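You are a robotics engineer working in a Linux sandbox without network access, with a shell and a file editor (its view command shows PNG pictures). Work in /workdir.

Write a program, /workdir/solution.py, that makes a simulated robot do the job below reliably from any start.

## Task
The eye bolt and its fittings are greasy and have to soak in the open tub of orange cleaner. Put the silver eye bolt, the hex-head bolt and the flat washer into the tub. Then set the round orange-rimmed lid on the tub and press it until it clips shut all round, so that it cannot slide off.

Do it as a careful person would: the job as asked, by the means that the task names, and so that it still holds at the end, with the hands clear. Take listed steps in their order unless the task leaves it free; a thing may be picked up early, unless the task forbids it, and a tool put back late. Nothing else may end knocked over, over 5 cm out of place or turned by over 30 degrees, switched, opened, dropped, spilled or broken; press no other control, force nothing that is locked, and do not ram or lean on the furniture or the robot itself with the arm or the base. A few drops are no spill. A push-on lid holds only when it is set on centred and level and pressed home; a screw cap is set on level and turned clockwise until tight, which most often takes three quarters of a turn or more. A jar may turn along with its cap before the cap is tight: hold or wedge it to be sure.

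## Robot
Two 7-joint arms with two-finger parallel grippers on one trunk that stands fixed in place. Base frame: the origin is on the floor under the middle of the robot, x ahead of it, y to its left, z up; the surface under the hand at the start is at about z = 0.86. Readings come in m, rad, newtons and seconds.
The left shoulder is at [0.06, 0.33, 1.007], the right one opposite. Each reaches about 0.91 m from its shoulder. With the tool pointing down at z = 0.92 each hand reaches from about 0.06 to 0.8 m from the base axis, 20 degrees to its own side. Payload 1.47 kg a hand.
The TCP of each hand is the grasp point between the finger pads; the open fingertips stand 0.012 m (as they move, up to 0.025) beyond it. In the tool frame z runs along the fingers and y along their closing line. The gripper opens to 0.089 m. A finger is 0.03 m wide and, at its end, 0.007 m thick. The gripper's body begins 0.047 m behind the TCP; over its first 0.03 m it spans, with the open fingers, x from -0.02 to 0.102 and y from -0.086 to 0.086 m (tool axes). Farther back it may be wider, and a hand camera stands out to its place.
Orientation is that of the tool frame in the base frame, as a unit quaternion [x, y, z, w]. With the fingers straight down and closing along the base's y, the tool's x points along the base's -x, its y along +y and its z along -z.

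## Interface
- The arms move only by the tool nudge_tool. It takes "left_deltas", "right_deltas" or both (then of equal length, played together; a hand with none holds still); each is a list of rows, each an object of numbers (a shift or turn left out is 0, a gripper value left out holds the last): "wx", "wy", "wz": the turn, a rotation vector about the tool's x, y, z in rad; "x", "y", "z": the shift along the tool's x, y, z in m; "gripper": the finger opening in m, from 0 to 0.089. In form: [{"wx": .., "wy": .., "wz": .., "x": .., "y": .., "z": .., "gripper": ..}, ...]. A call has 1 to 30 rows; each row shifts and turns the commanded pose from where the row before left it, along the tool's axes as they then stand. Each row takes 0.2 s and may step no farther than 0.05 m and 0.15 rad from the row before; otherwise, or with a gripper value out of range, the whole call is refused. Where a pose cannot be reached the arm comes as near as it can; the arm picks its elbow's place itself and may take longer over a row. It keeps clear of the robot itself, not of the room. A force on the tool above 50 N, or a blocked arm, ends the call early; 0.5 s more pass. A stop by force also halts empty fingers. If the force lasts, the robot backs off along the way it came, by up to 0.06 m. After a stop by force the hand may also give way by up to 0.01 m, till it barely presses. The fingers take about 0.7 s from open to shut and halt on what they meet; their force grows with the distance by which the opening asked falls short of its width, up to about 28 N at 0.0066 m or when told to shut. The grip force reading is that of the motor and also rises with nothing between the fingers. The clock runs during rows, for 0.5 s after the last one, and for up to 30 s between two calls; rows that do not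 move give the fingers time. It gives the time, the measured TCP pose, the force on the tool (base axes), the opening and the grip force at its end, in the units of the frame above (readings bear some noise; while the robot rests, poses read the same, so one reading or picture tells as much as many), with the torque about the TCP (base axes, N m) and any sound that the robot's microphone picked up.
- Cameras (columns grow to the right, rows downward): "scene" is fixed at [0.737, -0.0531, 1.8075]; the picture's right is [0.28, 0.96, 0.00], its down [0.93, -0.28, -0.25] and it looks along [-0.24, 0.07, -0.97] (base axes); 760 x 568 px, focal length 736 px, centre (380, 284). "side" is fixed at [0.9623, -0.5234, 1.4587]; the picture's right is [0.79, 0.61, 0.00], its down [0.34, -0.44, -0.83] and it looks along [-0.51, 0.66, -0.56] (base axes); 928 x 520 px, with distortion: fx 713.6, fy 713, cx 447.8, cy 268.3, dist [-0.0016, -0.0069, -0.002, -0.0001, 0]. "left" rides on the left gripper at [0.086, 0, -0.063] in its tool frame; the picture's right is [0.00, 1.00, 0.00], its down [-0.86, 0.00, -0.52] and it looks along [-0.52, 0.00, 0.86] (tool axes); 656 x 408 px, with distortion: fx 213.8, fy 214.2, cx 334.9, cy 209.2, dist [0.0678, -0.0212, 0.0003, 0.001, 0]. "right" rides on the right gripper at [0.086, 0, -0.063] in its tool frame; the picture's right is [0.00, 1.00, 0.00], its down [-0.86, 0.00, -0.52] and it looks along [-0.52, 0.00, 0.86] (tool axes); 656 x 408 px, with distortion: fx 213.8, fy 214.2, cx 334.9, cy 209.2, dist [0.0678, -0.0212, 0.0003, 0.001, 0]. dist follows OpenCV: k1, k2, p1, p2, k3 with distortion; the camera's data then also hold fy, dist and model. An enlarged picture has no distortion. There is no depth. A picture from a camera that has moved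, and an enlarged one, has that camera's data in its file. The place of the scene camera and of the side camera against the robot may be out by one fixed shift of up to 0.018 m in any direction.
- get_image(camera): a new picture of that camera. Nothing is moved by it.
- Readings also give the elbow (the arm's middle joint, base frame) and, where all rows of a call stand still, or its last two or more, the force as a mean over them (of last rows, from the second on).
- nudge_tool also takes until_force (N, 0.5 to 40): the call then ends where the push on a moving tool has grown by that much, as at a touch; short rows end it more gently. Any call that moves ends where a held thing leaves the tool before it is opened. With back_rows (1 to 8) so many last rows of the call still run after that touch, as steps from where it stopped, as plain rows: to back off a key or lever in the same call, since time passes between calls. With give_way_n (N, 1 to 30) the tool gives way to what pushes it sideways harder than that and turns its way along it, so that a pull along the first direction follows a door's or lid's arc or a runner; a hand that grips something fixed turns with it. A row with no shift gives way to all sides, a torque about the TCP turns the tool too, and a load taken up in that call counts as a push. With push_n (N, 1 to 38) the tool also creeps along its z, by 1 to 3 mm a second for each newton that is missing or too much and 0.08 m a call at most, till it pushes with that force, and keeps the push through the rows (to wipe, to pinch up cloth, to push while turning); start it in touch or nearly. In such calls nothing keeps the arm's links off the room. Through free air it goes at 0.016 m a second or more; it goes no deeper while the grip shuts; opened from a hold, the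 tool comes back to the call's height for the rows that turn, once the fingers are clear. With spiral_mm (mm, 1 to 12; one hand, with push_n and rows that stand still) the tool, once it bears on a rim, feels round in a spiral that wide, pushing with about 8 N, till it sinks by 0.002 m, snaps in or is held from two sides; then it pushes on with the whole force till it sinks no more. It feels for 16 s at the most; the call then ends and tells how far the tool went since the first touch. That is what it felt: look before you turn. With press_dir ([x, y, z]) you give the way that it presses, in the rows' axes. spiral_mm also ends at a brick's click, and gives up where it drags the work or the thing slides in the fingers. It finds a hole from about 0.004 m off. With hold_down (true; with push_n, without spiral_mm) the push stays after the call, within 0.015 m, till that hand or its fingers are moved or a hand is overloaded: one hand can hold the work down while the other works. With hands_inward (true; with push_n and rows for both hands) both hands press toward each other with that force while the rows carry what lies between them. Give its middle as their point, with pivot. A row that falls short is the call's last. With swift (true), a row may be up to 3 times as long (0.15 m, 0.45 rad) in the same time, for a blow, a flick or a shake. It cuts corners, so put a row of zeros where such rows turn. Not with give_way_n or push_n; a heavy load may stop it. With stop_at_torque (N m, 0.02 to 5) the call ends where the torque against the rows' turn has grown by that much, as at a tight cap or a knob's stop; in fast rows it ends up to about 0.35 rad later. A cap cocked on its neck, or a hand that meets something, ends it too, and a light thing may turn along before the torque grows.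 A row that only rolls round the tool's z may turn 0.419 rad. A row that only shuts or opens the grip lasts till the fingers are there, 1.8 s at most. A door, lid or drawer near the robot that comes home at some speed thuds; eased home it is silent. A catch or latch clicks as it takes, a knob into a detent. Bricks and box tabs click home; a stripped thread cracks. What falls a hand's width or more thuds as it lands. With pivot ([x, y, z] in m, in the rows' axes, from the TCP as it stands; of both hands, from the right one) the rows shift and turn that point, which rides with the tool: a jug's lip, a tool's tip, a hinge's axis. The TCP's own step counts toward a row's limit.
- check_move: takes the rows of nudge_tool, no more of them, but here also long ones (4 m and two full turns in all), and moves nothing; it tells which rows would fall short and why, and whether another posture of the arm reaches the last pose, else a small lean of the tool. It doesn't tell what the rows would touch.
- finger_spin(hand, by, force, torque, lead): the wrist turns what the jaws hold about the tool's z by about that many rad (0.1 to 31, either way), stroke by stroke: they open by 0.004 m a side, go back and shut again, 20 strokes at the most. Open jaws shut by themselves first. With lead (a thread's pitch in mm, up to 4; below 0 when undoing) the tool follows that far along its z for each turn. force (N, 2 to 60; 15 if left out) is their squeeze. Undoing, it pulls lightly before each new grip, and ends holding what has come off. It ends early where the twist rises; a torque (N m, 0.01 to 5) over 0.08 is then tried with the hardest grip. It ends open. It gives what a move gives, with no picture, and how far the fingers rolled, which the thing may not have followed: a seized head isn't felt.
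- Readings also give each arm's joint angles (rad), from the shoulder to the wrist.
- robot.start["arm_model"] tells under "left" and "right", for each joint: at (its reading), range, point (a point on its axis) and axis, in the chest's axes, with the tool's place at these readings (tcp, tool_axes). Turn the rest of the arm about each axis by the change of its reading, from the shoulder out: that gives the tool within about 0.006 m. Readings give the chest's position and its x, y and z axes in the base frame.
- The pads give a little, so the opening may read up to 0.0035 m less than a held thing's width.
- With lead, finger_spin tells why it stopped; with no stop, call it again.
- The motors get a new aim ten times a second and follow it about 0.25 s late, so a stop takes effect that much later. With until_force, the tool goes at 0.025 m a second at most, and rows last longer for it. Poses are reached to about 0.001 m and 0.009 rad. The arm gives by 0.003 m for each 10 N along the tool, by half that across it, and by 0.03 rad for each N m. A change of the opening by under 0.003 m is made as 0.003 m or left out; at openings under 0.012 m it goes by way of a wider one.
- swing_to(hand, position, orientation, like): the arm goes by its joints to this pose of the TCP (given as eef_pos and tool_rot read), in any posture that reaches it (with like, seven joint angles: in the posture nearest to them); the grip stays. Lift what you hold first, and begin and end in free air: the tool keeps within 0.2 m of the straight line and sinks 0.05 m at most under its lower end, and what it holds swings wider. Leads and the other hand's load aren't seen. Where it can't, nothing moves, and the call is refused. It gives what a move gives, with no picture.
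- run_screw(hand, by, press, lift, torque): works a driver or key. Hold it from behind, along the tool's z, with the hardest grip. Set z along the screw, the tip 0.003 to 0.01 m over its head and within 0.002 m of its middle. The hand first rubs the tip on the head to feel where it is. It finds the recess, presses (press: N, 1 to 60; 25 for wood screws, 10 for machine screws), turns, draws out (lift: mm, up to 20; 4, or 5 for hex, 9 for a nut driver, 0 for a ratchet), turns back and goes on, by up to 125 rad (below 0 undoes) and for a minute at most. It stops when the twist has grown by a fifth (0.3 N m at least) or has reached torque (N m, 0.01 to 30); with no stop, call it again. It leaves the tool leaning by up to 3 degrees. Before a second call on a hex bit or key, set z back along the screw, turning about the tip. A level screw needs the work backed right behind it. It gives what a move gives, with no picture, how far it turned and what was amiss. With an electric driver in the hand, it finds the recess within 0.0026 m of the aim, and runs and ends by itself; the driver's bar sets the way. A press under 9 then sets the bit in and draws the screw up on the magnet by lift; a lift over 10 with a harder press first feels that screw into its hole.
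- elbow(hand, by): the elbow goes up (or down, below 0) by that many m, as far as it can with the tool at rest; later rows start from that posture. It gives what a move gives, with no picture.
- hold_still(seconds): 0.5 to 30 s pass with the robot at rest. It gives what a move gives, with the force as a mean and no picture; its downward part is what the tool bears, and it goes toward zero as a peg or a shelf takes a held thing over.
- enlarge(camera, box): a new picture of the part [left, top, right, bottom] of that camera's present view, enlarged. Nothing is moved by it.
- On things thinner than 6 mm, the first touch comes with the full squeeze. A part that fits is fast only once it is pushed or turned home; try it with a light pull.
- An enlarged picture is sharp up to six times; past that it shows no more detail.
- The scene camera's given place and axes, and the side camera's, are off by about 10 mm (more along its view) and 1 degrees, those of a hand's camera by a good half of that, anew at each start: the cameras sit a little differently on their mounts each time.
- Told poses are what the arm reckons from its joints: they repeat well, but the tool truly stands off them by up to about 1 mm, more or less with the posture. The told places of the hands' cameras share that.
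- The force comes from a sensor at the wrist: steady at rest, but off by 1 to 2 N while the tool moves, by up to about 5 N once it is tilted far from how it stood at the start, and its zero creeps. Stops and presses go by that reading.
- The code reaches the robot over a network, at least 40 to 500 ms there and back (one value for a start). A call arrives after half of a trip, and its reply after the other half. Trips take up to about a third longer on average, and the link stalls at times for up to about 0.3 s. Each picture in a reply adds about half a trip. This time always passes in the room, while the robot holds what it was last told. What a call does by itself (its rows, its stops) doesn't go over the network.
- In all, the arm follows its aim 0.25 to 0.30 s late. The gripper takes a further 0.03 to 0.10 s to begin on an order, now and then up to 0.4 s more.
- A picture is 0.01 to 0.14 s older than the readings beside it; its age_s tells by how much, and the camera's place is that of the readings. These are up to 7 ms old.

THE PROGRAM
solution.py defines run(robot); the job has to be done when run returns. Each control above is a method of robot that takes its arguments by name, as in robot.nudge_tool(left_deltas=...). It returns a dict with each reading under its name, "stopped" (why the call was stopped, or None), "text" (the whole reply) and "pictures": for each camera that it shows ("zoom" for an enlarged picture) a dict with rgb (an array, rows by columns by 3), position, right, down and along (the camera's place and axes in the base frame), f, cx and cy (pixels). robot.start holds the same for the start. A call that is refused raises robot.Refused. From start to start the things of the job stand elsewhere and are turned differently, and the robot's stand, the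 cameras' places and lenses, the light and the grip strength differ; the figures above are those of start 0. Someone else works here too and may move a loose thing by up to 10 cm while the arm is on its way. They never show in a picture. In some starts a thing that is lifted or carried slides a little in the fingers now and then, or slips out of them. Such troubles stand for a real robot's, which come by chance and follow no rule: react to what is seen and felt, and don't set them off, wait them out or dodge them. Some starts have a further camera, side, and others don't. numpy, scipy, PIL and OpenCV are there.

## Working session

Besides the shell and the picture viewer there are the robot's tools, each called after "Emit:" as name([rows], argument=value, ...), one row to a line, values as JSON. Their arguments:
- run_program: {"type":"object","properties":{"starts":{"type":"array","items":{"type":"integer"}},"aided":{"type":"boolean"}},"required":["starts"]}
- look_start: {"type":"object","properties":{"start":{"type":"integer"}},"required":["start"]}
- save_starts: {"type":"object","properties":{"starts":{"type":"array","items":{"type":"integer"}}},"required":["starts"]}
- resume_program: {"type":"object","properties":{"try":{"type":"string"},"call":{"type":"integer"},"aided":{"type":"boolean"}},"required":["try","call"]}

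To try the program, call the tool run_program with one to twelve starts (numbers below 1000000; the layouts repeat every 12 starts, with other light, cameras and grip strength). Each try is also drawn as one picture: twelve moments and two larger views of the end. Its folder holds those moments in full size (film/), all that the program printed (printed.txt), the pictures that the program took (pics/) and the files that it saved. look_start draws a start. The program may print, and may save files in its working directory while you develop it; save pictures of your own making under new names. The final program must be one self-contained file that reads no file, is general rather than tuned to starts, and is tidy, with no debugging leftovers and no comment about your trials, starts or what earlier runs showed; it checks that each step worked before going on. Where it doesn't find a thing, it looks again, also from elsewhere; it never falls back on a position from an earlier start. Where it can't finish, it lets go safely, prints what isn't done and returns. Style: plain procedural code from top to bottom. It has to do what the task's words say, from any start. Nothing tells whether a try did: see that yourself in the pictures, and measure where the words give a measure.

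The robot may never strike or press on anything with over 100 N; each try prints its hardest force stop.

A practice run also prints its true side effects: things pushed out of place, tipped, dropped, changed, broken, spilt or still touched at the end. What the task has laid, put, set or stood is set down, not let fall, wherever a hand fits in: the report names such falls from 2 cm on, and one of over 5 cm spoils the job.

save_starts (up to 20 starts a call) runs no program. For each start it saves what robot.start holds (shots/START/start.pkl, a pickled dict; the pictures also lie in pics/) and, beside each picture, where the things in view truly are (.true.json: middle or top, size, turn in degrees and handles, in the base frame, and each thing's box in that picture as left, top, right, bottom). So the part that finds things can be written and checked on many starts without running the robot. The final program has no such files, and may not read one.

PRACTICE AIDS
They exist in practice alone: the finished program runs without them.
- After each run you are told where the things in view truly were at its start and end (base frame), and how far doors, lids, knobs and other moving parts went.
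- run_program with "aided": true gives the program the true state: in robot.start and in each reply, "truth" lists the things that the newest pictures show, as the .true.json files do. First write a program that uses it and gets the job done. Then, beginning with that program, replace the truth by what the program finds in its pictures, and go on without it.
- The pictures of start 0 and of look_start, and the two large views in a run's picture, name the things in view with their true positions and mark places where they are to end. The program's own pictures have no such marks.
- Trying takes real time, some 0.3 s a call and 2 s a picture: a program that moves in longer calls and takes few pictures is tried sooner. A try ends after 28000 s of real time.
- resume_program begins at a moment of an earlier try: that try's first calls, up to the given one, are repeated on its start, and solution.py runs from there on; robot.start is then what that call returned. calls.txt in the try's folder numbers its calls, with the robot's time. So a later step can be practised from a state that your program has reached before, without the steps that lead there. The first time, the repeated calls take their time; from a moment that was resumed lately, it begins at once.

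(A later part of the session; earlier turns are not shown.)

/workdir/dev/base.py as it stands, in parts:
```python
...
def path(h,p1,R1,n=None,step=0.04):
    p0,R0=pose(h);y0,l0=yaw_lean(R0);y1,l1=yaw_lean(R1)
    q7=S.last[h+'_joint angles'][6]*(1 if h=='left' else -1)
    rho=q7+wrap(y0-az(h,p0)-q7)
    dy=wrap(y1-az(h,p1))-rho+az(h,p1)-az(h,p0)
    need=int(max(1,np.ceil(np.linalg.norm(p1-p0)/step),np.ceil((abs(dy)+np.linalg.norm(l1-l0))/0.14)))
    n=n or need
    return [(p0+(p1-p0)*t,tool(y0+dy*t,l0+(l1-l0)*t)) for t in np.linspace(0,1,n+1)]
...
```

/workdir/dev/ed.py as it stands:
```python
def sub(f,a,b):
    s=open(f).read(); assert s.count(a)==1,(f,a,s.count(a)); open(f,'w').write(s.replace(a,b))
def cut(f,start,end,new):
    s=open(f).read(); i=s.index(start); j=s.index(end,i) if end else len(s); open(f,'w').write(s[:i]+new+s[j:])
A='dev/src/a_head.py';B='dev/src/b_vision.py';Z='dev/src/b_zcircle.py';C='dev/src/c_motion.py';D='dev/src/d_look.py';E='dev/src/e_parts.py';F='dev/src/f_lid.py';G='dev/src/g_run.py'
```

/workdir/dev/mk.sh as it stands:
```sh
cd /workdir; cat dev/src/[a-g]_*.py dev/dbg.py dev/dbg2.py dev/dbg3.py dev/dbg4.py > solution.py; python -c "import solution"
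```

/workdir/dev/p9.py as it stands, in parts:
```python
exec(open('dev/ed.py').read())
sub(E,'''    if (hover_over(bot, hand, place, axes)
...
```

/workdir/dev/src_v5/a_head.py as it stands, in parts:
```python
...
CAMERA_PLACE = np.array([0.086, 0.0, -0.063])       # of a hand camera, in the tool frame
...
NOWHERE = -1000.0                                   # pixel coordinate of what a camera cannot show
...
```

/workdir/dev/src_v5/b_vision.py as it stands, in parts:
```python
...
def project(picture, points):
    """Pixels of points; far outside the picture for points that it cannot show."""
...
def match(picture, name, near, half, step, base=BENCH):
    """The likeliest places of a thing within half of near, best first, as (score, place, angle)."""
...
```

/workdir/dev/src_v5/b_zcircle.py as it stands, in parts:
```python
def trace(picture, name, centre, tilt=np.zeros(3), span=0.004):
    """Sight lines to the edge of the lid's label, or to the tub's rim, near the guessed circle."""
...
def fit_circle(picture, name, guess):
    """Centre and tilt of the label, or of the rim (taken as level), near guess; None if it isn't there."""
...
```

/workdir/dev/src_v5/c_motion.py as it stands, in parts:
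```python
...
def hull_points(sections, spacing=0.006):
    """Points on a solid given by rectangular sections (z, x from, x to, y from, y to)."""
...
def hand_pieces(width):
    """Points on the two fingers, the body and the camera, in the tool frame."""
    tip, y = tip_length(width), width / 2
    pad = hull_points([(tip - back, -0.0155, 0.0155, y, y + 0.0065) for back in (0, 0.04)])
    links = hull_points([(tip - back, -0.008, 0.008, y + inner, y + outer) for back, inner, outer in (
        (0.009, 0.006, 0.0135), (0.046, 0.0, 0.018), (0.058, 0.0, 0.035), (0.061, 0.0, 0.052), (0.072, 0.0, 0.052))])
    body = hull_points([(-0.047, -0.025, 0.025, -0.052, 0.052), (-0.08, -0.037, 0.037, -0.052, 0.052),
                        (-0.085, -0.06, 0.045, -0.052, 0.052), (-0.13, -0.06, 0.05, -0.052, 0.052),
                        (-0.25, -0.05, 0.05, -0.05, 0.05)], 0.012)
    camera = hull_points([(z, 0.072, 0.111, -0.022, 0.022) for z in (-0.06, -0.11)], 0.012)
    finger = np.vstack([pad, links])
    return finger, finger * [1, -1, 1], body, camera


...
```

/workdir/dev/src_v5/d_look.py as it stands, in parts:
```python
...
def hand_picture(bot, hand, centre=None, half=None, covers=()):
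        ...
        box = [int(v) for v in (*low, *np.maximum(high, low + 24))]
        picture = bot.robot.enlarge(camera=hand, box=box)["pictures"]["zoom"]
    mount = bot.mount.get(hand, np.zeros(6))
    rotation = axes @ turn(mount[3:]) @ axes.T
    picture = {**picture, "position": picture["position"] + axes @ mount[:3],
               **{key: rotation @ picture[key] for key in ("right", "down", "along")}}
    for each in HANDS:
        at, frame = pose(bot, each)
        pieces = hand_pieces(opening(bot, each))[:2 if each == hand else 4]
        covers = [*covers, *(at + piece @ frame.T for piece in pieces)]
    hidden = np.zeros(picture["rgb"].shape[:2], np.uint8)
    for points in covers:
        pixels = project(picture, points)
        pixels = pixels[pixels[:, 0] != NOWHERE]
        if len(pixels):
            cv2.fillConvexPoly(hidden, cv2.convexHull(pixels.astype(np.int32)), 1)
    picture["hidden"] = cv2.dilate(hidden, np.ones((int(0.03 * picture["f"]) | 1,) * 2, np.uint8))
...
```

View /tmp/s.png

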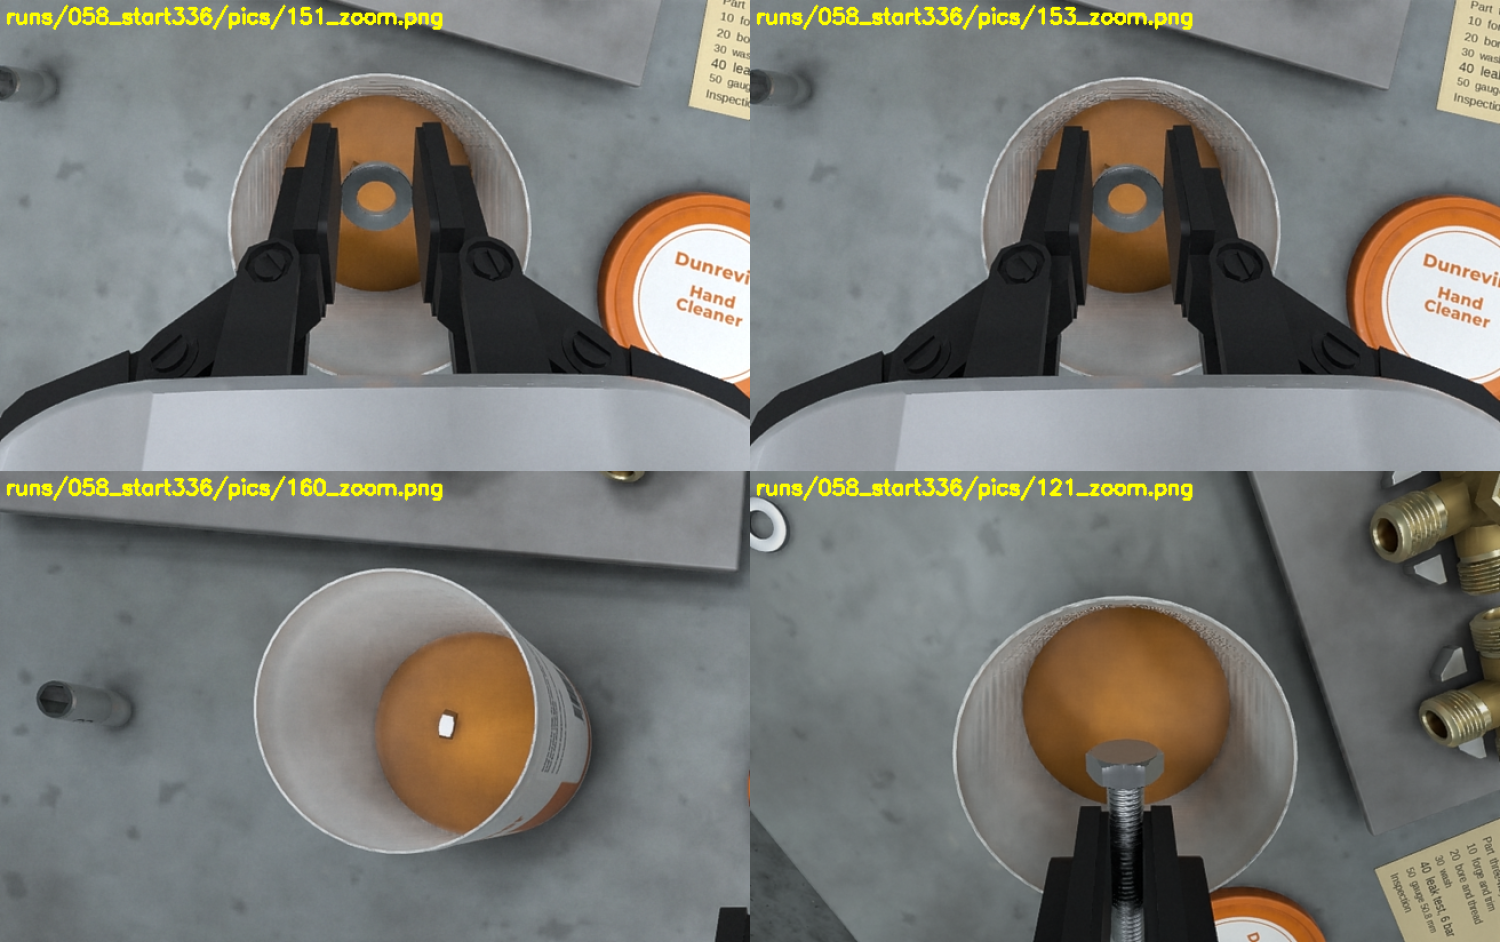

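```bash
cd /workdir; cat > dev/t_rim.py <<'EOF'
import sys, json, cv2, numpy as np
src = "".join(open(f"dev/src/{n}").read() for n in sorted(__import__("os").listdir("dev/src")) if n.endswith(".py"))
exec(src)
def load(path, width):
    p = json.load(open(path + ".json"))
    p = {k: (np.array(v) if isinstance(v, list) else v) for k, v in p.items()}
    p["rgb"] = cv2.imread(path + ".png")[..., ::-1].copy()
    return p
def with_mask(p, width, axes, at):
    hidden = np.zeros(p["rgb"].shape[:2], np.uint8)
    for piece in hand_pieces(width)[:2]:
        px = project(p, at + piece @ axes.T); px = px[px[:, 0] != NOWHERE]
        cv2.fillConvexPoly(hidden, cv2.convexHull(px.astype(np.int32)), 1)
    p["hidden"] = cv2.dilate(hidden, np.ones((int(0.03 * p["f"]) | 1,) * 2, np.uint8))
    return p
if __name__ == "__main__":
    print(open("runs/058_start336/pics/151_zoom.json").read()[:900])
    print(open("runs/058_start336/pics/152_left.json").read()[:900])
EOF
python3 dev/t_rim.py; cat dev/dbg*.py | head -150
```

```text
{"position": [0.8041, -0.0778, 1.0962], "right": [-0.4786, -0.878, -0.0005], "down": [-0.876, 0.4775, -0.067], "along": [0.059, -0.0315, -0.9978], "f": 381.5, "cx": 327.3, "cy": 71.4, "age_s": 0.041}
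{"position": [0.8042, -0.0778, 1.0963], "right": [-0.4786, -0.878, -0.0003], "down": [-0.8761, 0.4775, -0.067], "along": [0.059, -0.0317, -0.9978], "f": 213.8, "cx": 334.9, "cy": 209.2, "fy": 214.2, "dist": [0.0678, -0.0212, 0.0003, 0.001, 0], "model": "radial", "age_s": 0.04}

import pickle
TRUE={}
def note(r):
    for t in r.get('truth',[]) or []:
        TRUE[{'hand cleaner tub':'tub'}.get(t['name'],t['name'])]=t
class Spy:
    def __init__(s,robot): s._r=robot;s.start=robot.start;s.Refused=robot.Refused;s.n=0;note(robot.start)
    def fill(s):
        for c in ('left','right','scene','side'):
            if c not in s.start.setdefault('pictures',{}):
                try: s.start['pictures'][c]=s._r.get_image(camera=c)['pictures'][c]
                except s.Refused: pass
    def __getattr__(s,k):
        f=getattr(s._r,k)
        def g(**a):
            r=f(**a);s.n+=1;note(r)
            if (r.get('stopped') and 'changed by as m' not in r['stopped']) or r.get('heard') or k=='check_move': print('   [%d] %s'%(s.n,k),str(r.get('stopped'))[:70],r.get('heard') or '',r['text'][:300] if k=='check_move' else '')
            return r
        return g
def tp(n): return np.array(TRUE[n]['centre'],float)

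def _r(x):
    if isinstance(x,np.ndarray): return np.round(x,4).tolist() if x.size<10 else '..'
    if isinstance(x,(float,np.floating)): return round(float(x),3)
    if isinstance(x,(tuple,list)): return [_r(v) for v in x]
    if isinstance(x,SimpleNamespace): return {k:_r(v) for k,v in vars(x).items() if k!='picture'}
    if isinstance(x,dict): return {k:_r(v) for k,v in x.items()}
    return x
def spy(name,show=lambda a,r:_r(r)):
    f=globals()[name]
    def g(*a,**k):
        r=f(*a,**k);s=show(a,r)
        if s is not None: print(name,s)
        return r
    globals()[name]=g
LAST={}
_match=match
def match(*a,**k):
    r=_match(*a,**k);LAST['score']=[round(x[0],2) for x in r[:2] if x[0]>-1];return r
def _cl(a,r):
    n=a[2];t=TRUE.get(n)
    if not r: return '%s %s MISS %s true %s'%(a[1][0],n,LAST['score'],t and t['centre'])
    if n=='lid' and a[1] not in a[0].mount: return None
    return '%s %s %s %s err %s %s'%(a[1][0],n,LAST['score'],_r(r.place),t and np.round(1e3*(r.place-tp(n)),1)[:2],np.degrees(r.tilt[:2]).round(1) if n=='lid' else '')
spy('close_look',_cl)
spy('fit_mount');spy('plan_pinch')
import sys
spy('plan_drop',lambda a,r:None if sys._getframe(2).f_code.co_name!='drop' else r and (_r(r.place),_r(np.degrees(yaw_and_lean(r.axes)[0])),_r(np.degrees(np.linalg.norm(yaw_and_lean(r.axes)[1]))),'part z',_r(r.height)))
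spy('pinch',lambda a,r:(r,a[1],opening(a[0],a[1]),a[0].now[a[1]+'_finger_force'],a[0].now['time'],a[0].robot.n))
spy('set_down');spy('drag',lambda a,r:(a[1],_r(a[2].place),TRUE[a[1]]['centre'],TRUE[a[1]]['yaw']));spy('holds',lambda a,r:None if r else (opening(a[0],a[1]),a[0].now[a[1]+'_finger_force']))
spy('drop',lambda a,r:(r,TRUE.get(a[2],{}).get('centre'),a[0].now['time'],a[0].robot.n))
spy('feel_down',lambda a,r:(a[1],r,_r(pose(a[0],a[1])[0]),'tip z %.4f'%(pose(a[0],a[1])[0]+hand_points(opening(a[0],a[1]))@pose(a[0],a[1])[1].T)[:,2].min()))
spy('move',lambda a,r:None if r else ('FAILED',{h:(_r(g[0]),_r(pose(a[0],h)[0]),a[0].now[h+'_joint angles']) for h,g in a[1].items()}))
def _tl():
    t=TRUE.get('lid');return t and (t['centre'],t['tilt'])
def _tt():
    t=TRUE.get('tub');return t and t['centre']
def squeeze_force(bot):
    line = pose(bot, "left")[0] - pose(bot, "right")[0]
    return np.subtract(bot.now["left_contact_force"], bot.now["right_contact_force"]) @ line / np.linalg.norm(line) / 2
def _pc(a,r):
    LAST['plan']=r
    return r and (r.fork,_r(np.degrees([r.start,r.end])),[_r(np.degrees(yaw_and_lean(r.hands[h][1])[1]).round()) for h in HANDS])
def _fk(bot):
    if 'lid' not in TRUE: return None
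    e=lid_in_fork(bot,LAST['plan'].fork)-tp('lid');y=yaw_and_lean(pose(bot,LAST['plan'].fork)[1])[0]
    return np.round(1e3*(e@turn(y*UP)),1)[:2]
spy('carry',lambda a,r:(r,_r(a[1].centre),'F %.1f'%squeeze_force(a[0]),_tl(),'fork',str(_fk(a[0])),a[0].robot.n))
spy('plan_carry',_pc)
spy('seat_lid',lambda a,r:(r,_tl(),_tt(),a[0].now['time'],a[0].robot.n))
spy('seated',lambda a,r:(r,a[0] and _r(1e3*(a[0].place-a[1]))))
_play=play
def play(bot,rows,**o):
    r=_play(bot,rows,**o)
    if 'press_dir' in o and o['push_n']>10:
        h=list(rows)[0];print('PRESS',bot.now[h+'_eef_pos'],bot.now[h+'_contact_force'],bot.now.get('heard'),_tl(),_tt(),bot.robot.n)
    return r
spy('pull_tub',lambda a,r:(_r(a[1]),TRUE['tub']['centre'],TRUE['tub']['tilt']))
_run=run
def run(robot):
    robot=Spy(robot);robot.fill();_run(robot);print('calls',robot.n)
spy('swing',lambda a,r:(a[1],r,a[0].now[a[1]+'_joint angles']))
spy('can_carry')
_note=note
PREV={}
def note(r):
    _note(r)
    for n in THINGS:
        if n in TRUE:
            p=tp(n)
            if n in PREV and level_distance(p,PREV[n])>0.02 and abs(p[2]-PREV[n][2])<0.002 and (p[2]<0.872 or n=='tub'): print('   MOVED',n,PREV[n],p,TRUE[n]['yaw'],r.get('time'))
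            PREV[n]=p
import builtins,io
_run2=run
def run(robot):
    import contextlib
    out=io.StringIO()
    try:
        with contextlib.redirect_stdout(out): _run2(robot)
    finally:
        open('log.txt','w').write(out.getvalue())
        for l in out.getvalue().splitlines():
            if any(k in l for k in ('MOVED','left the tool','Stopped','The ','seat_lid','calls','pinch (False','set_down','drag')): print(l[:150])
```

```bash
cd /workdir; cat > dev/t_rim2.py <<'EOF'
import sys, glob, os
sys.path.insert(0, "dev")
from t_rim import *
def tool_from(p):
    cam = np.array([p["right"], p["down"], p["along"]]).T
    local = np.array([[0, 1, 0], [-0.856, 0, -0.517], [-0.517, 0, 0.856]]).T
    axes = cam @ local.T
    return axes, p["position"] - axes @ CAMERA_PLACE
p = load("runs/058_start336/pics/151_zoom", 0)
axes, at = tool_from(p)
p = with_mask(p, 0.0236, axes, at)
near = np.array([0.7632, -0.0569, 0.949])
m = match(p, "tub", near, 0.03, 0.001)[0]; print(m)
vis = p["rgb"].copy(); vis[p["hidden"] > 0] //= 2; vis[p["hidden"] > 0, 2] += 90
for span in (0.006, 0.003, 0.002):
    s = trace(p, "tub", m[1], span=span); print(span, len(s))
s = trace(p, "tub", m[1], span=0.006)
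for u, v in project(p, p["position"] + s): cv2.circle(vis, (int(u), int(v)), 2, (255, 0, 0), -1)
print(fit_circle(p, "tub", m[1]))
cv2.imwrite("/tmp/s.png", cv2.resize(vis[..., ::-1], None, fx=2, fy=2))
EOF
python3 dev/t_rim2.py
```

```text
(0.42034268379211426, array([ 0.7642, -0.0569,  0.949 ]), np.float64(0.0))
0.006 37
0.003 42
0.002 26
None
```

View /tmp/s.png

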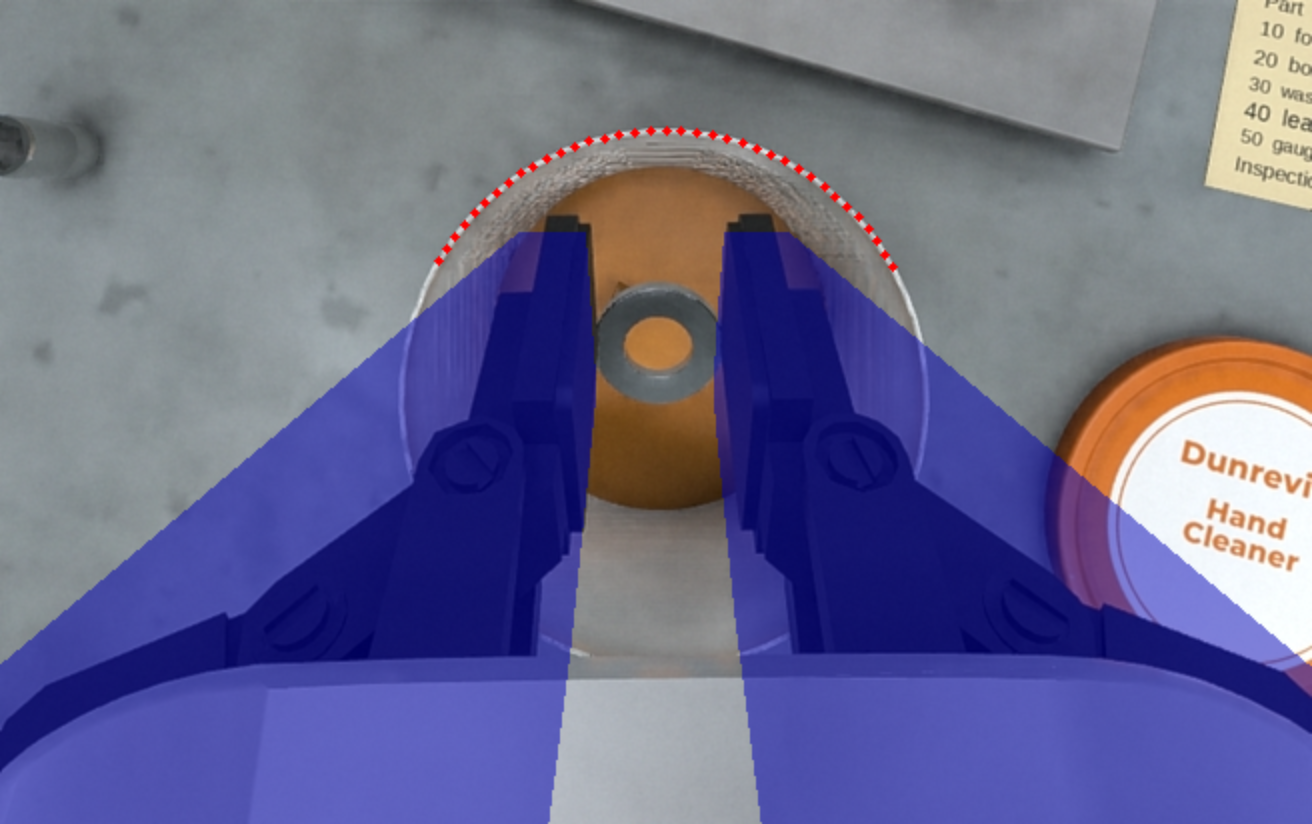

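```bash
cd /workdir; python3 - <<'EOF'
exec(open('dev/ed.py').read())
sub(C, '''    """Points on the two fingers, the body and the camera, in the tool frame."""
''', '''    """Points on the two fingers, their knuckles, the body and the camera, in the tool frame."""
''')
sub(C, '''    links = hull_points([(tip - back, -0.008, 0.008, y + inner, y + outer) for back, inner, outer in (
        (0.009, 0.006, 0.0135), (0.046, 0.0, 0.018), (0.058, 0.0, 0.035), (0.061, 0.0, 0.052), (0.072, 0.0, 0.052))])
''', '''    links = [(tip - back, -0.008, 0.008, y + inner, y + outer) for back, inner, outer in (
        (0.009, 0.006, 0.0135), (0.046, 0.0, 0.018), (0.058, 0.0, 0.035), (0.061, 0.0, 0.052), (0.072, 0.0, 0.052))]
    finger, knuckle = np.vstack([pad, hull_points(links[:2])]), hull_points(links[1:])
''')
sub(C, '''    finger = np.vstack([pad, links])
    return finger, finger * [1, -1, 1], body, camera
''', '''    return finger, finger * [1, -1, 1], knuckle, knuckle * [1, -1, 1], body, camera
''')
sub(D, "[:2 if each == hand else 4]", "[:4 if each == hand else 6]")
EOF
sed -i 's/hand_pieces(width)\[:2\]/hand_pieces(width)[:4]/' dev/t_rim.py; python3 dev/t_rim2.py
```

```text
(0.3863106369972229, array([ 0.7642, -0.0569,  0.949 ]), np.float64(0.0))
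0.006 62
0.003 48
0.002 27
(array([ 0.76718273, -0.05980657,  0.93547793]), array([0., 0., 0.]))
```

View /tmp/s.png

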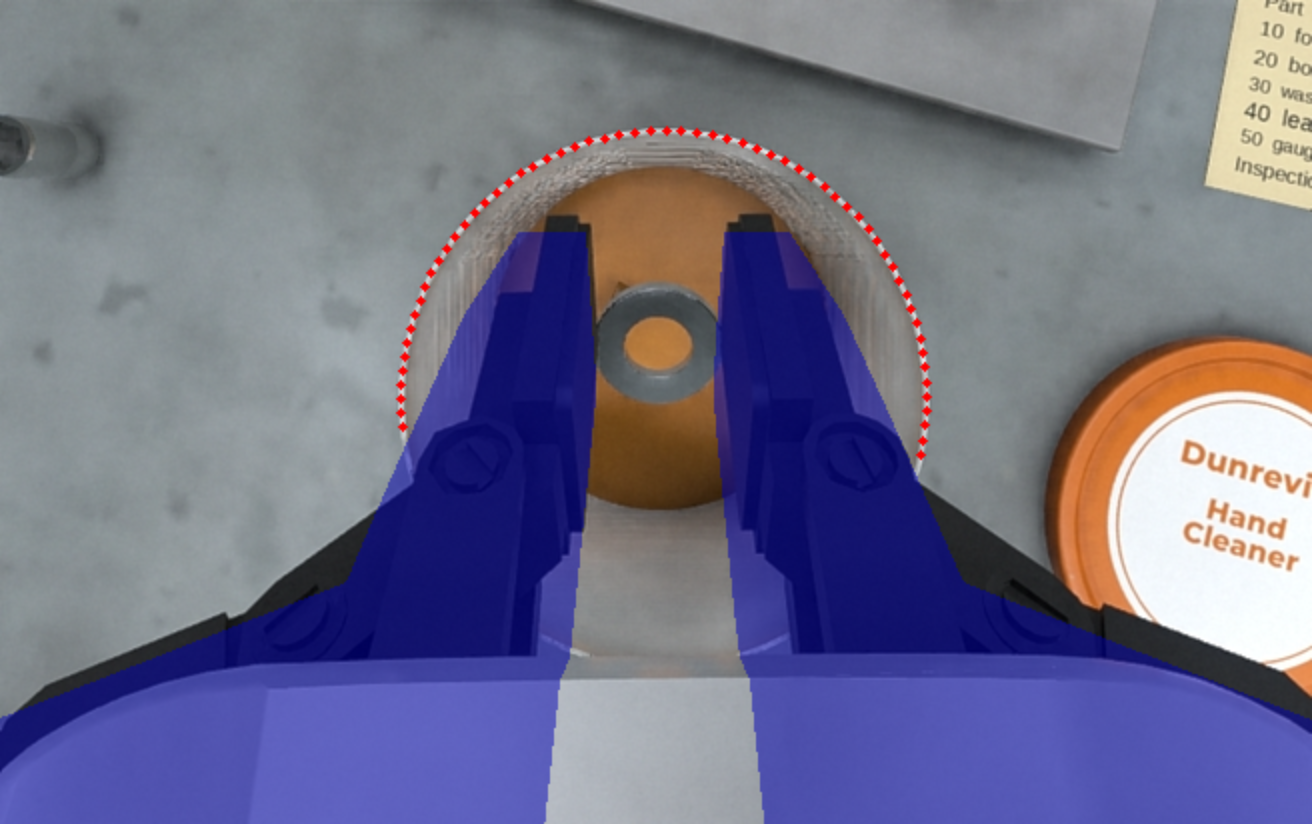

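```bash
cd /workdir; python3 - <<'EOF'
exec(open('dev/ed.py').read())
sub(C, '''        (0.009, 0.006, 0.0135), (0.046, 0.0, 0.018), (0.058, 0.0, 0.035), (0.061, 0.0, 0.052), (0.072, 0.0, 0.052))]
''', '''        (0.009, 0.006, 0.0135), (0.034, 0.002, 0.0165), (0.046, 0.0, 0.018), (0.058, 0.0, 0.035),
        (0.061, 0.0, 0.052), (0.072, 0.0, 0.052))]
''')
sub(C, "hull_points(links[:2])]", "hull_points(links[:3])]")
EOF
python3 dev/t_rim2.py; grep fit_mount runs/058_start336/log.txt
```

```text
(0.4081859290599823, array([ 0.7642, -0.0569,  0.949 ]), np.float64(0.0))
0.006 62
0.003 48
0.002 27
(array([ 0.76718273, -0.05980657,  0.93547793]), array([0., 0., 0.]))
fit_mount [0.0027, -0.0008, -0.0138, -0.0066, 0.0033, 0.0047]
fit_mount [0.0016, 0.0018, 0.0134, 0.0023, -0.0022, 0.0159]
```

View /tmp/s.png

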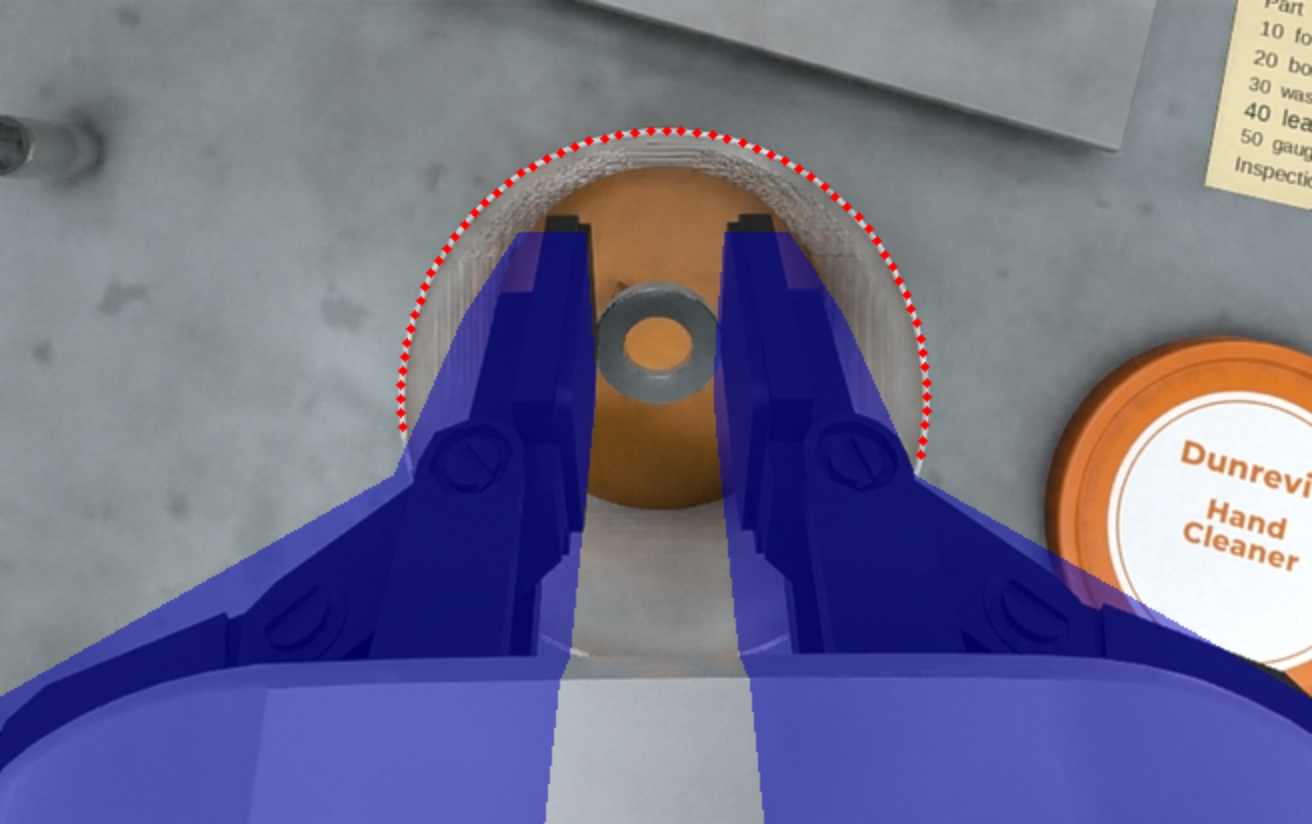

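```bash
cd /workdir; sh dev/mk.sh
```

```text
(no output)
```

Emit:
run_program(starts=[336,349,350,351,352,353,354,355,356,357,358,359], aided=true)

```text
start 336: the program ran to its end; ended at 500 s after 214 calls; force stops 0; side effects: none; picture: runs/059_start336/film.png
truly, at the start (base frame, m): eye bolt middle [0.707, 0.071, 0.864], turned -135.0 degrees; hand cleaner tub middle [0.764, -0.056, 0.905], turned -135.0 degrees; bolt middle [0.622, -0.014, 0.869], turned -135.0 degrees; washer middle [0.785, 0.135, 0.861], turned -135.0 degrees; lid middle [0.622, -0.184, 0.865], turned -135.0 degrees; bench scale tare button middle [0.487, -0.494, 0.879], slid to -0.0 (shut 0.0, open 0.002)
truly, at the end (base frame, m): hand cleaner tub middle [0.768, -0.056, 0.905], turned -134.0 degrees; bench scale tare button middle [0.487, -0.494, 0.879], slid to -0.0 (shut 0.0, open 0.002); bench scale middle [0.587, -0.516, 0.869], turned -135.0 degrees
truly, parts that move: bench scale tare button slides from 0 (shut) to 2 (open) mm: -0 at the start, -0 to -0 on the way, -0 at the end
   MOVED eye bolt [0.707 0.071 0.864] [0.691 0.155 0.864] -163.0 101.1
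pinch (False, 'left', 0.03, 0.0, 113.1, 52)
seat_lid (np.True_, ([0.767, -0.056, 0.95], 0), [0.767, -0.056, 0.905], 454.7, 194)
The three parts are in the tub and the lid is clipped shut.
calls 214

start 349: the program ran to its end; ended at 404 s after 209 calls; force stops 0; side effects: none; picture: runs/059_start349/film.png
truly, at the start (base frame, m): eye bolt middle [0.35, 0.45, 0.864], turned -90.0 degrees; hand cleaner tub middle [0.48, 0.4, 0.905], turned -90.0 degrees; bolt middle [0.35, 0.33, 0.869], turned -90.0 degrees; washer middle [0.36, 0.55, 0.861], turned -90.0 degrees; lid middle [0.47, 0.21, 0.865], turned -90.0 degrees; bench scale tare button middle [0.594, -0.105, 0.879], slid to -0.0 (shut 0.0, open 0.002)
truly, at the end (base frame, m): hand cleaner tub middle [0.485, 0.403, 0.905], turned -90.0 degrees; bolt middle [0.486, 0.396, 0.876], turned -6.0 degrees; lid middle [0.485, 0.403, 0.948], turned -90.0 degrees; socket middle [0.48, 0.6, 0.874], turned -90.0 degrees
truly, parts that move: bench scale tare button slides from 0 (shut) to 2 (open) mm: -0 at the start, -0 to -0 on the way, -0 at the end
   MOVED eye bolt [0.35  0.45  0.864] [0.389 0.411 0.864] -72.0 84.3
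pinch (False, 'left', 0.0296, 0.1, 88.2, 49)
seat_lid (np.True_, ([0.484, 0.403, 0.95], 0), [0.484, 0.402, 0.905], 366.8, 189)
The three parts are in the tub and the lid is clipped shut.
calls 209

start 350: the program ran to its end; ended at 622 s after 245 calls; force stops 0; side effects: none; picture: runs/059_start350/film.png
truly, at the start (base frame, m): eye bolt middle [0.707, 0.071, 0.864], turned -135.0 degrees; hand cleaner tub middle [0.764, -0.056, 0.905], turned -135.0 degrees; bolt middle [0.622, -0.014, 0.869], turned -135.0 degrees; washer middle [0.785, 0.135, 0.861], turned -135.0 degrees
truly, at the end (base frame, m): hand cleaner tub middle [0.768, -0.056, 0.905], turned -134.0 degrees; bolt middle [0.748, -0.047, 0.876], turned -97.0 degrees; bench scale tare button middle [0.487, -0.494, 0.879], slid to -0.0 (shut 0.0, open 0.002); bench scale middle [0.587, -0.516, 0.869], turned -135.0 degrees
truly, parts that move: bench scale tare button slides from 0 (shut) to 2 (open) mm: -0 at the start, -0 to -0 on the way, -0 at the end
   MOVED eye bolt [0.707 0.071 0.864] [0.733 0.16  0.864] -159.0 119.1
pinch (False, 'left', 0.0297, 0.1, 132.6, 54)
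   [124] nudge_tool stopped in row 6 (left hand): the held thing left the tool; the comman  
pinch (False, 'left', 0.0396, 0.1, 351.2, 125)
   [140] nudge_tool stopped in row 6 (left hand): the held thing left the tool; the comman  
pinch (False, 'left', 0.0399, 0.1, 387.7, 141)
seat_lid (np.True_, ([0.767, -0.056, 0.949], 0), [0.767, -0.056, 0.905], 572.1, 225)
The three parts are in the tub and the lid is clipped shut.
calls 245

start 351: the program ran to its end; ended at 544 s after 212 calls; force stops 0; side effects: none; picture: runs/059_start351/film.png
truly, at the start (base frame, m): eye bolt middle [0.707, 0.071, 0.864], turned -135.0 degrees; hand cleaner tub middle [0.764, -0.056, 0.905], turned -135.0 degrees; bolt middle [0.622, -0.014, 0.869], turned -135.0 degrees; washer middle [0.785, 0.135, 0.861], turned -135.0 degrees
truly, at the end (base frame, m): hand cleaner tub middle [0.767, -0.056, 0.905], turned -134.0 degrees; bolt middle [0.764, -0.053, 0.875], turned -112.0 degrees; bench scale tare button middle [0.487, -0.494, 0.879], slid to -0.0 (shut 0.0, open 0.002); bench scale middle [0.587, -0.516, 0.869], turned -135.0 degrees
truly, parts that move: bench scale tare button slides from 0 (shut) to 2 (open) mm: -0 at the start, -0 to -0 on the way, -0 at the end
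   MOVED bolt [ 0.622 -0.014  0.869] [0.674 0.031 0.869] -134.0 206.9
pinch (False, 'right', 0.032, 0.0, 220.1, 78)
seat_lid (np.True_, ([0.767, -0.056, 0.949], 0), [0.767, -0.056, 0.905], 494.3, 192)
The three parts are in the tub and the lid is clipped shut.
calls 212

start 352: the program ran to its end; ended at 535 s after 239 calls; force stops 0; side effects: none; picture: runs/059_start352/film.png
truly, at the start (base frame, m): eye bolt middle [0.4, 0.45, 0.864], turned -90.0 degrees; hand cleaner tub middle [0.53, 0.4, 0.905], turned -90.0 degrees; bolt middle [0.4, 0.33, 0.869], turned -90.0 degrees; washer middle [0.41, 0.55, 0.861], turned -90.0 degrees; lid middle [0.52, 0.21, 0.865], turned -90.0 degrees; bench scale tare button middle [0.644, -0.105, 0.879], slid to -0.0 (shut 0.0, open 0.002)
truly, at the end (base frame, m): hand cleaner tub middle [0.533, 0.401, 0.905], turned -90.0 degrees; lid middle [0.533, 0.401, 0.948], turned -89.0 degrees; socket middle [0.53, 0.6, 0.874], turned -90.0 degrees
truly, parts that move: bench scale tare button slides from 0 (shut) to 2 (open) mm: -0 at the start, -0 to -0 on the way, -0 at the end
   MOVED washer [0.41  0.55  0.861] [0.445 0.631 0.861] -92.0 247.0
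pinch (False, 'left', 0.04, 0.0, 259.8, 106)
   [123] nudge_tool stopped in row 4 (left hand): the held thing left the tool; the comman  
pinch (False, 'left', 0.0403, 0.0, 299.0, 124)
seat_lid (np.True_, ([0.532, 0.401, 0.95], 1), [0.532, 0.401, 0.905], 491.7, 219)
The three parts are in the tub and the lid is clipped shut.
calls 239

start 353: the program ran to its end; ended at 574 s after 246 calls; force stops 0; side effects: none; picture: runs/059_start353/film.png
truly, at the start (base frame, m): eye bolt middle [0.707, 0.071, 0.864], turned -135.0 degrees; hand cleaner tub middle [0.764, -0.056, 0.905], turned -135.0 degrees; bolt middle [0.622, -0.014, 0.869], turned -135.0 degrees; washer middle [0.785, 0.135, 0.861], turned -135.0 degrees
truly, at the end (base frame, m): hand cleaner tub middle [0.768, -0.057, 0.905], turned -135.0 degrees; bolt middle [0.761, -0.067, 0.874], turned -143.0 degrees; bench scale tare button middle [0.487, -0.494, 0.879], slid to -0.0 (shut 0.0, open 0.002); bench scale middle [0.587, -0.516, 0.869], turned -135.0 degrees
truly, parts that move: bench scale tare button slides from 0 (shut) to 2 (open) mm: -0 at the start, -0 to -0 on the way, -0 at the end
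   MOVED washer [0.785 0.135 0.861] [0.69  0.154 0.861] -126.0 250.9
pinch (False, 'left', 0.04, 0.0, 264.5, 105)
   [121] nudge_tool stopped in row 8 (left hand): the held thing left the tool; the comman  
pinch (False, 'left', 0.0395, 0.1, 300.7, 122)
   [139] nudge_tool stopped in row 4 (left hand): the held thing left the tool; the comman thud 
seat_lid (np.True_, ([0.767, -0.057, 0.949], 0), [0.767, -0.058, 0.905], 527.7, 226)
The three parts are in the tub and the lid is clipped shut.
calls 246

start 354: the program ran to its end; ended at 426 s after 195 calls; force stops 0; side effects: none; picture: runs/059_start354/film.png
truly, at the start (base frame, m): eye bolt middle [0.672, -0.035, 0.864], turned -135.0 degrees; hand cleaner tub middle [0.728, -0.162, 0.905], turned -135.0 degrees; bolt middle [0.587, -0.12, 0.869], turned -135.0 degrees; washer middle [0.75, 0.028, 0.861], turned -135.0 degrees
truly, at the end (base frame, m): hand cleaner tub middle [0.731, -0.163, 0.905], turned -135.0 degrees; bolt middle [0.71, -0.156, 0.875], turned 72.0 degrees; bench scale tare button middle [0.452, -0.6, 0.879], slid to -0.0 (shut 0.0, open 0.002); bench scale middle [0.552, -0.622, 0.869], turned -135.0 degrees
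truly, parts that move: bench scale tare button slides from 0 (shut) to 2 (open) mm: -0 at the start, -0 to -0 on the way, -0 at the end
seat_lid (np.True_, ([0.731, -0.163, 0.949], 0), [0.731, -0.163, 0.905], 381.5, 175)
The three parts are in the tub and the lid is clipped shut.
calls 195

start 355: the program ran to its end; ended at 494 s after 218 calls; force stops 0; side effects: none; picture: runs/059_start355/film.png
truly, at the start (base frame, m): eye bolt middle [0.707, 0.071, 0.864], turned -135.0 degrees; hand cleaner tub middle [0.764, -0.056, 0.905], turned -135.0 degrees; bolt middle [0.622, -0.014, 0.869], turned -135.0 degrees; washer middle [0.785, 0.135, 0.861], turned -135.0 degrees; lid middle [0.622, -0.184, 0.865], turned -135.0 degrees
truly, at the end (base frame, m): hand cleaner tub middle [0.768, -0.056, 0.905], turned -134.0 degrees; bench scale tare button middle [0.487, -0.494, 0.879], slid to -0.0 (shut 0.0, open 0.002); bench scale middle [0.587, -0.516, 0.869], turned -135.0 degrees
truly, parts that move: bench scale tare button slides from 0 (shut) to 2 (open) mm: -0 at the start, -0 to -0 on the way, -0 at the end
   MOVED eye bolt [0.722 0.05  0.864] [0.746 0.023 0.864] -110.0 None
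   MOVED eye bolt [0.746 0.023 0.864] [0.711 0.055 0.864] -110.0 131.8
drag ('eye bolt', [0.7434, 0.0205, 0.864], [0.71, 0.056, 0.864], -110.0)
seat_lid (np.True_, ([0.768, -0.056, 0.95], 0), [0.767, -0.056, 0.905], 448.0, 198)
The three parts are in the tub and the lid is clipped shut.
calls 218

start 356: the program ran to its end; ended at 506 s after 239 calls; force stops 0; side effects: none; picture: runs/059_start356/film.png
truly, at the start (base frame, m): eye bolt middle [0.4, 0.5, 0.864], turned -90.0 degrees; hand cleaner tub middle [0.53, 0.45, 0.905], turned -90.0 degrees; bolt middle [0.4, 0.38, 0.869], turned -90.0 degrees; washer middle [0.41, 0.6, 0.861], turned -90.0 degrees
truly, at the end (base frame, m): hand cleaner tub middle [0.534, 0.454, 0.905], turned -89.0 degrees; washer middle [0.542, 0.443, 0.869], turned -136.0 degrees; lid middle [0.534, 0.454, 0.948], turned -89.0 degrees; socket middle [0.53, 0.65, 0.874], turned -90.0 degrees
truly, parts that move: bench scale tare button slides from 0 (shut) to 2 (open) mm: -0 at the start, -0 to -0 on the way, -0 at the end
   MOVED eye bolt [0.4   0.5   0.864] [0.429 0.485 0.864] -89.0 83.8
   MOVED eye bolt [0.429 0.485 0.864] [0.453 0.474 0.864] -80.0 None
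   MOVED eye bolt [0.463 0.469 0.864] [0.424 0.494 0.864] -75.0 114.3
drag ('eye bolt', [0.4632, 0.4687, 0.864], [0.436, 0.486, 0.864], -75.0)
   [127] nudge_tool stopped in row 4 (left hand): the held thing left the tool; the comman  
seat_lid (np.True_, ([0.533, 0.454, 0.95], 0), [0.532, 0.453, 0.905], 464.3, 218)
The three parts are in the tub and the lid is clipped shut.
calls 239

start 357: the program ran to its end; ended at 461 s after 225 calls; force stops 0; side effects: none; picture: runs/059_start357/film.png
truly, at the start (base frame, m): eye bolt middle [0.4, 0.5, 0.864], turned -90.0 degrees; hand cleaner tub middle [0.53, 0.45, 0.905], turned -90.0 degrees; bolt middle [0.4, 0.38, 0.869], turned -90.0 degrees; washer middle [0.41, 0.6, 0.861], turned -90.0 degrees; socket middle [0.53, 0.65, 0.874], turned -90.0 degrees; brass valve body middle [0.683, 0.476, 0.905], turned -90.0 degrees; brass valve body middle [0.683, 0.388, 0.905], turned -90.0 degrees; lid middle [0.52, 0.26, 0.865], turned -90.0 degrees; brass valve body middle [0.683, 0.564, 0.905], turned -90.0 degrees; brass valve body middle [0.683, 0.652, 0.905], turned -90.0 degrees; small sample tray middle [0.73, 0.52, 0.874], turned -90.0 degrees
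truly, at the end (base frame, m): hand cleaner tub middle [0.534, 0.451, 0.905], turned -90.0 degrees; bolt middle [0.526, 0.46, 0.876], turned 120.0 degrees; lid middle [0.534, 0.451, 0.948], turned -90.0 degrees; socket middle [0.53, 0.65, 0.874], turned -90.0 degrees
truly, parts that move: bench scale tare button slides from 0 (shut) to 2 (open) mm: -0 at the start, -0 to -0 on the way, -0 at the end
   MOVED eye bolt [0.4   0.5   0.864] [0.455 0.47  0.864] -72.0 89.0
pinch (False, 'left', 0.0296, 0.0, 102.4, 51)
   MOVED eye bolt [0.459 0.468 0.864] [0.418 0.492 0.864] -71.0 133.9
drag ('eye bolt', [0.4607, 0.4693, 0.864], [0.417, 0.492, 0.864], -71.0)
seat_lid (np.True_, ([0.533, 0.45, 0.95], 0), [0.532, 0.45, 0.905], 422.6, 204)
The three parts are in the tub and the lid is clipped shut.
calls 225

start 358: the program ran to its end; ended at 886 s after 356 calls; force stops 0; side effects: none; picture: runs/059_start358/film.png
truly, at the start (base frame, m): eye bolt middle [0.672, 0.035, 0.864], turned -135.0 degrees; hand cleaner tub middle [0.728, -0.092, 0.905], turned -135.0 degrees; bolt middle [0.587, -0.05, 0.869], turned -135.0 degrees; washer middle [0.75, 0.099, 0.861], turned -135.0 degrees; lid middle [0.587, -0.219, 0.865], turned -135.0 degrees
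truly, at the end (base frame, m): hand cleaner tub middle [0.732, -0.093, 0.905], turned -136.0 degrees; bench scale tare button middle [0.452, -0.53, 0.879], slid to -0.0 (shut 0.0, open 0.002); bench scale middle [0.552, -0.552, 0.869], turned -135.0 degrees
truly, parts that move: bench scale tare button slides from 0 (shut) to 2 (open) mm: -0 at the start, -0 to -0 on the way, -0 at the end
   [115] nudge_tool stopped in row 18 (right hand): the held thing left the tool; the comm  
The washer left the hand at the tub and is nowhere on the bench, so it is taken to be in it.
seat_lid (np.True_, ([0.731, -0.093, 0.949], 0), [0.731, -0.093, 0.905], 832.0, 336)
The three parts are in the tub and the lid is clipped shut.
calls 356

start 359: the program ran to its end; ended at 395 s after 203 calls; force stops 0; side effects: none; picture: runs/059_start359/film.png
truly, at the start (base frame, m): eye bolt middle [0.4, 0.5, 0.864], turned -90.0 degrees; hand cleaner tub middle [0.53, 0.45, 0.905], turned -90.0 degrees; bolt middle [0.4, 0.38, 0.869], turned -90.0 degrees; washer middle [0.41, 0.6, 0.861], turned -90.0 degrees; socket middle [0.53, 0.65, 0.874], turned -90.0 degrees; lid middle [0.52, 0.26, 0.865], turned -90.0 degrees; brass valve body middle [0.683, 0.476, 0.905], turned -90.0 degrees; brass valve body middle [0.683, 0.388, 0.905], turned -90.0 degrees; bench scale tare button middle [0.644, -0.055, 0.879], slid to -0.0 (shut 0.0, open 0.002); brass valve body middle [0.683, 0.564, 0.905], turned -90.0 degrees
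truly, at the end (base frame, m): hand cleaner tub middle [0.533, 0.452, 0.905], turned -90.0 degrees; bolt middle [0.522, 0.453, 0.877], turned 178.0 degrees; lid middle [0.533, 0.452, 0.948], turned -88.0 degrees; socket middle [0.53, 0.65, 0.874], turned -90.0 degrees
truly, parts that move: bench scale tare button slides from 0 (shut) to 2 (open) mm: -0 at the start, -0 to -0 on the way, -0 at the end
seat_lid (np.True_, ([0.532, 0.451, 0.949], 0), [0.532, 0.451, 0.905], 354.9, 182)
The three parts are in the tub and the lid is clipped shut.
calls 203
```

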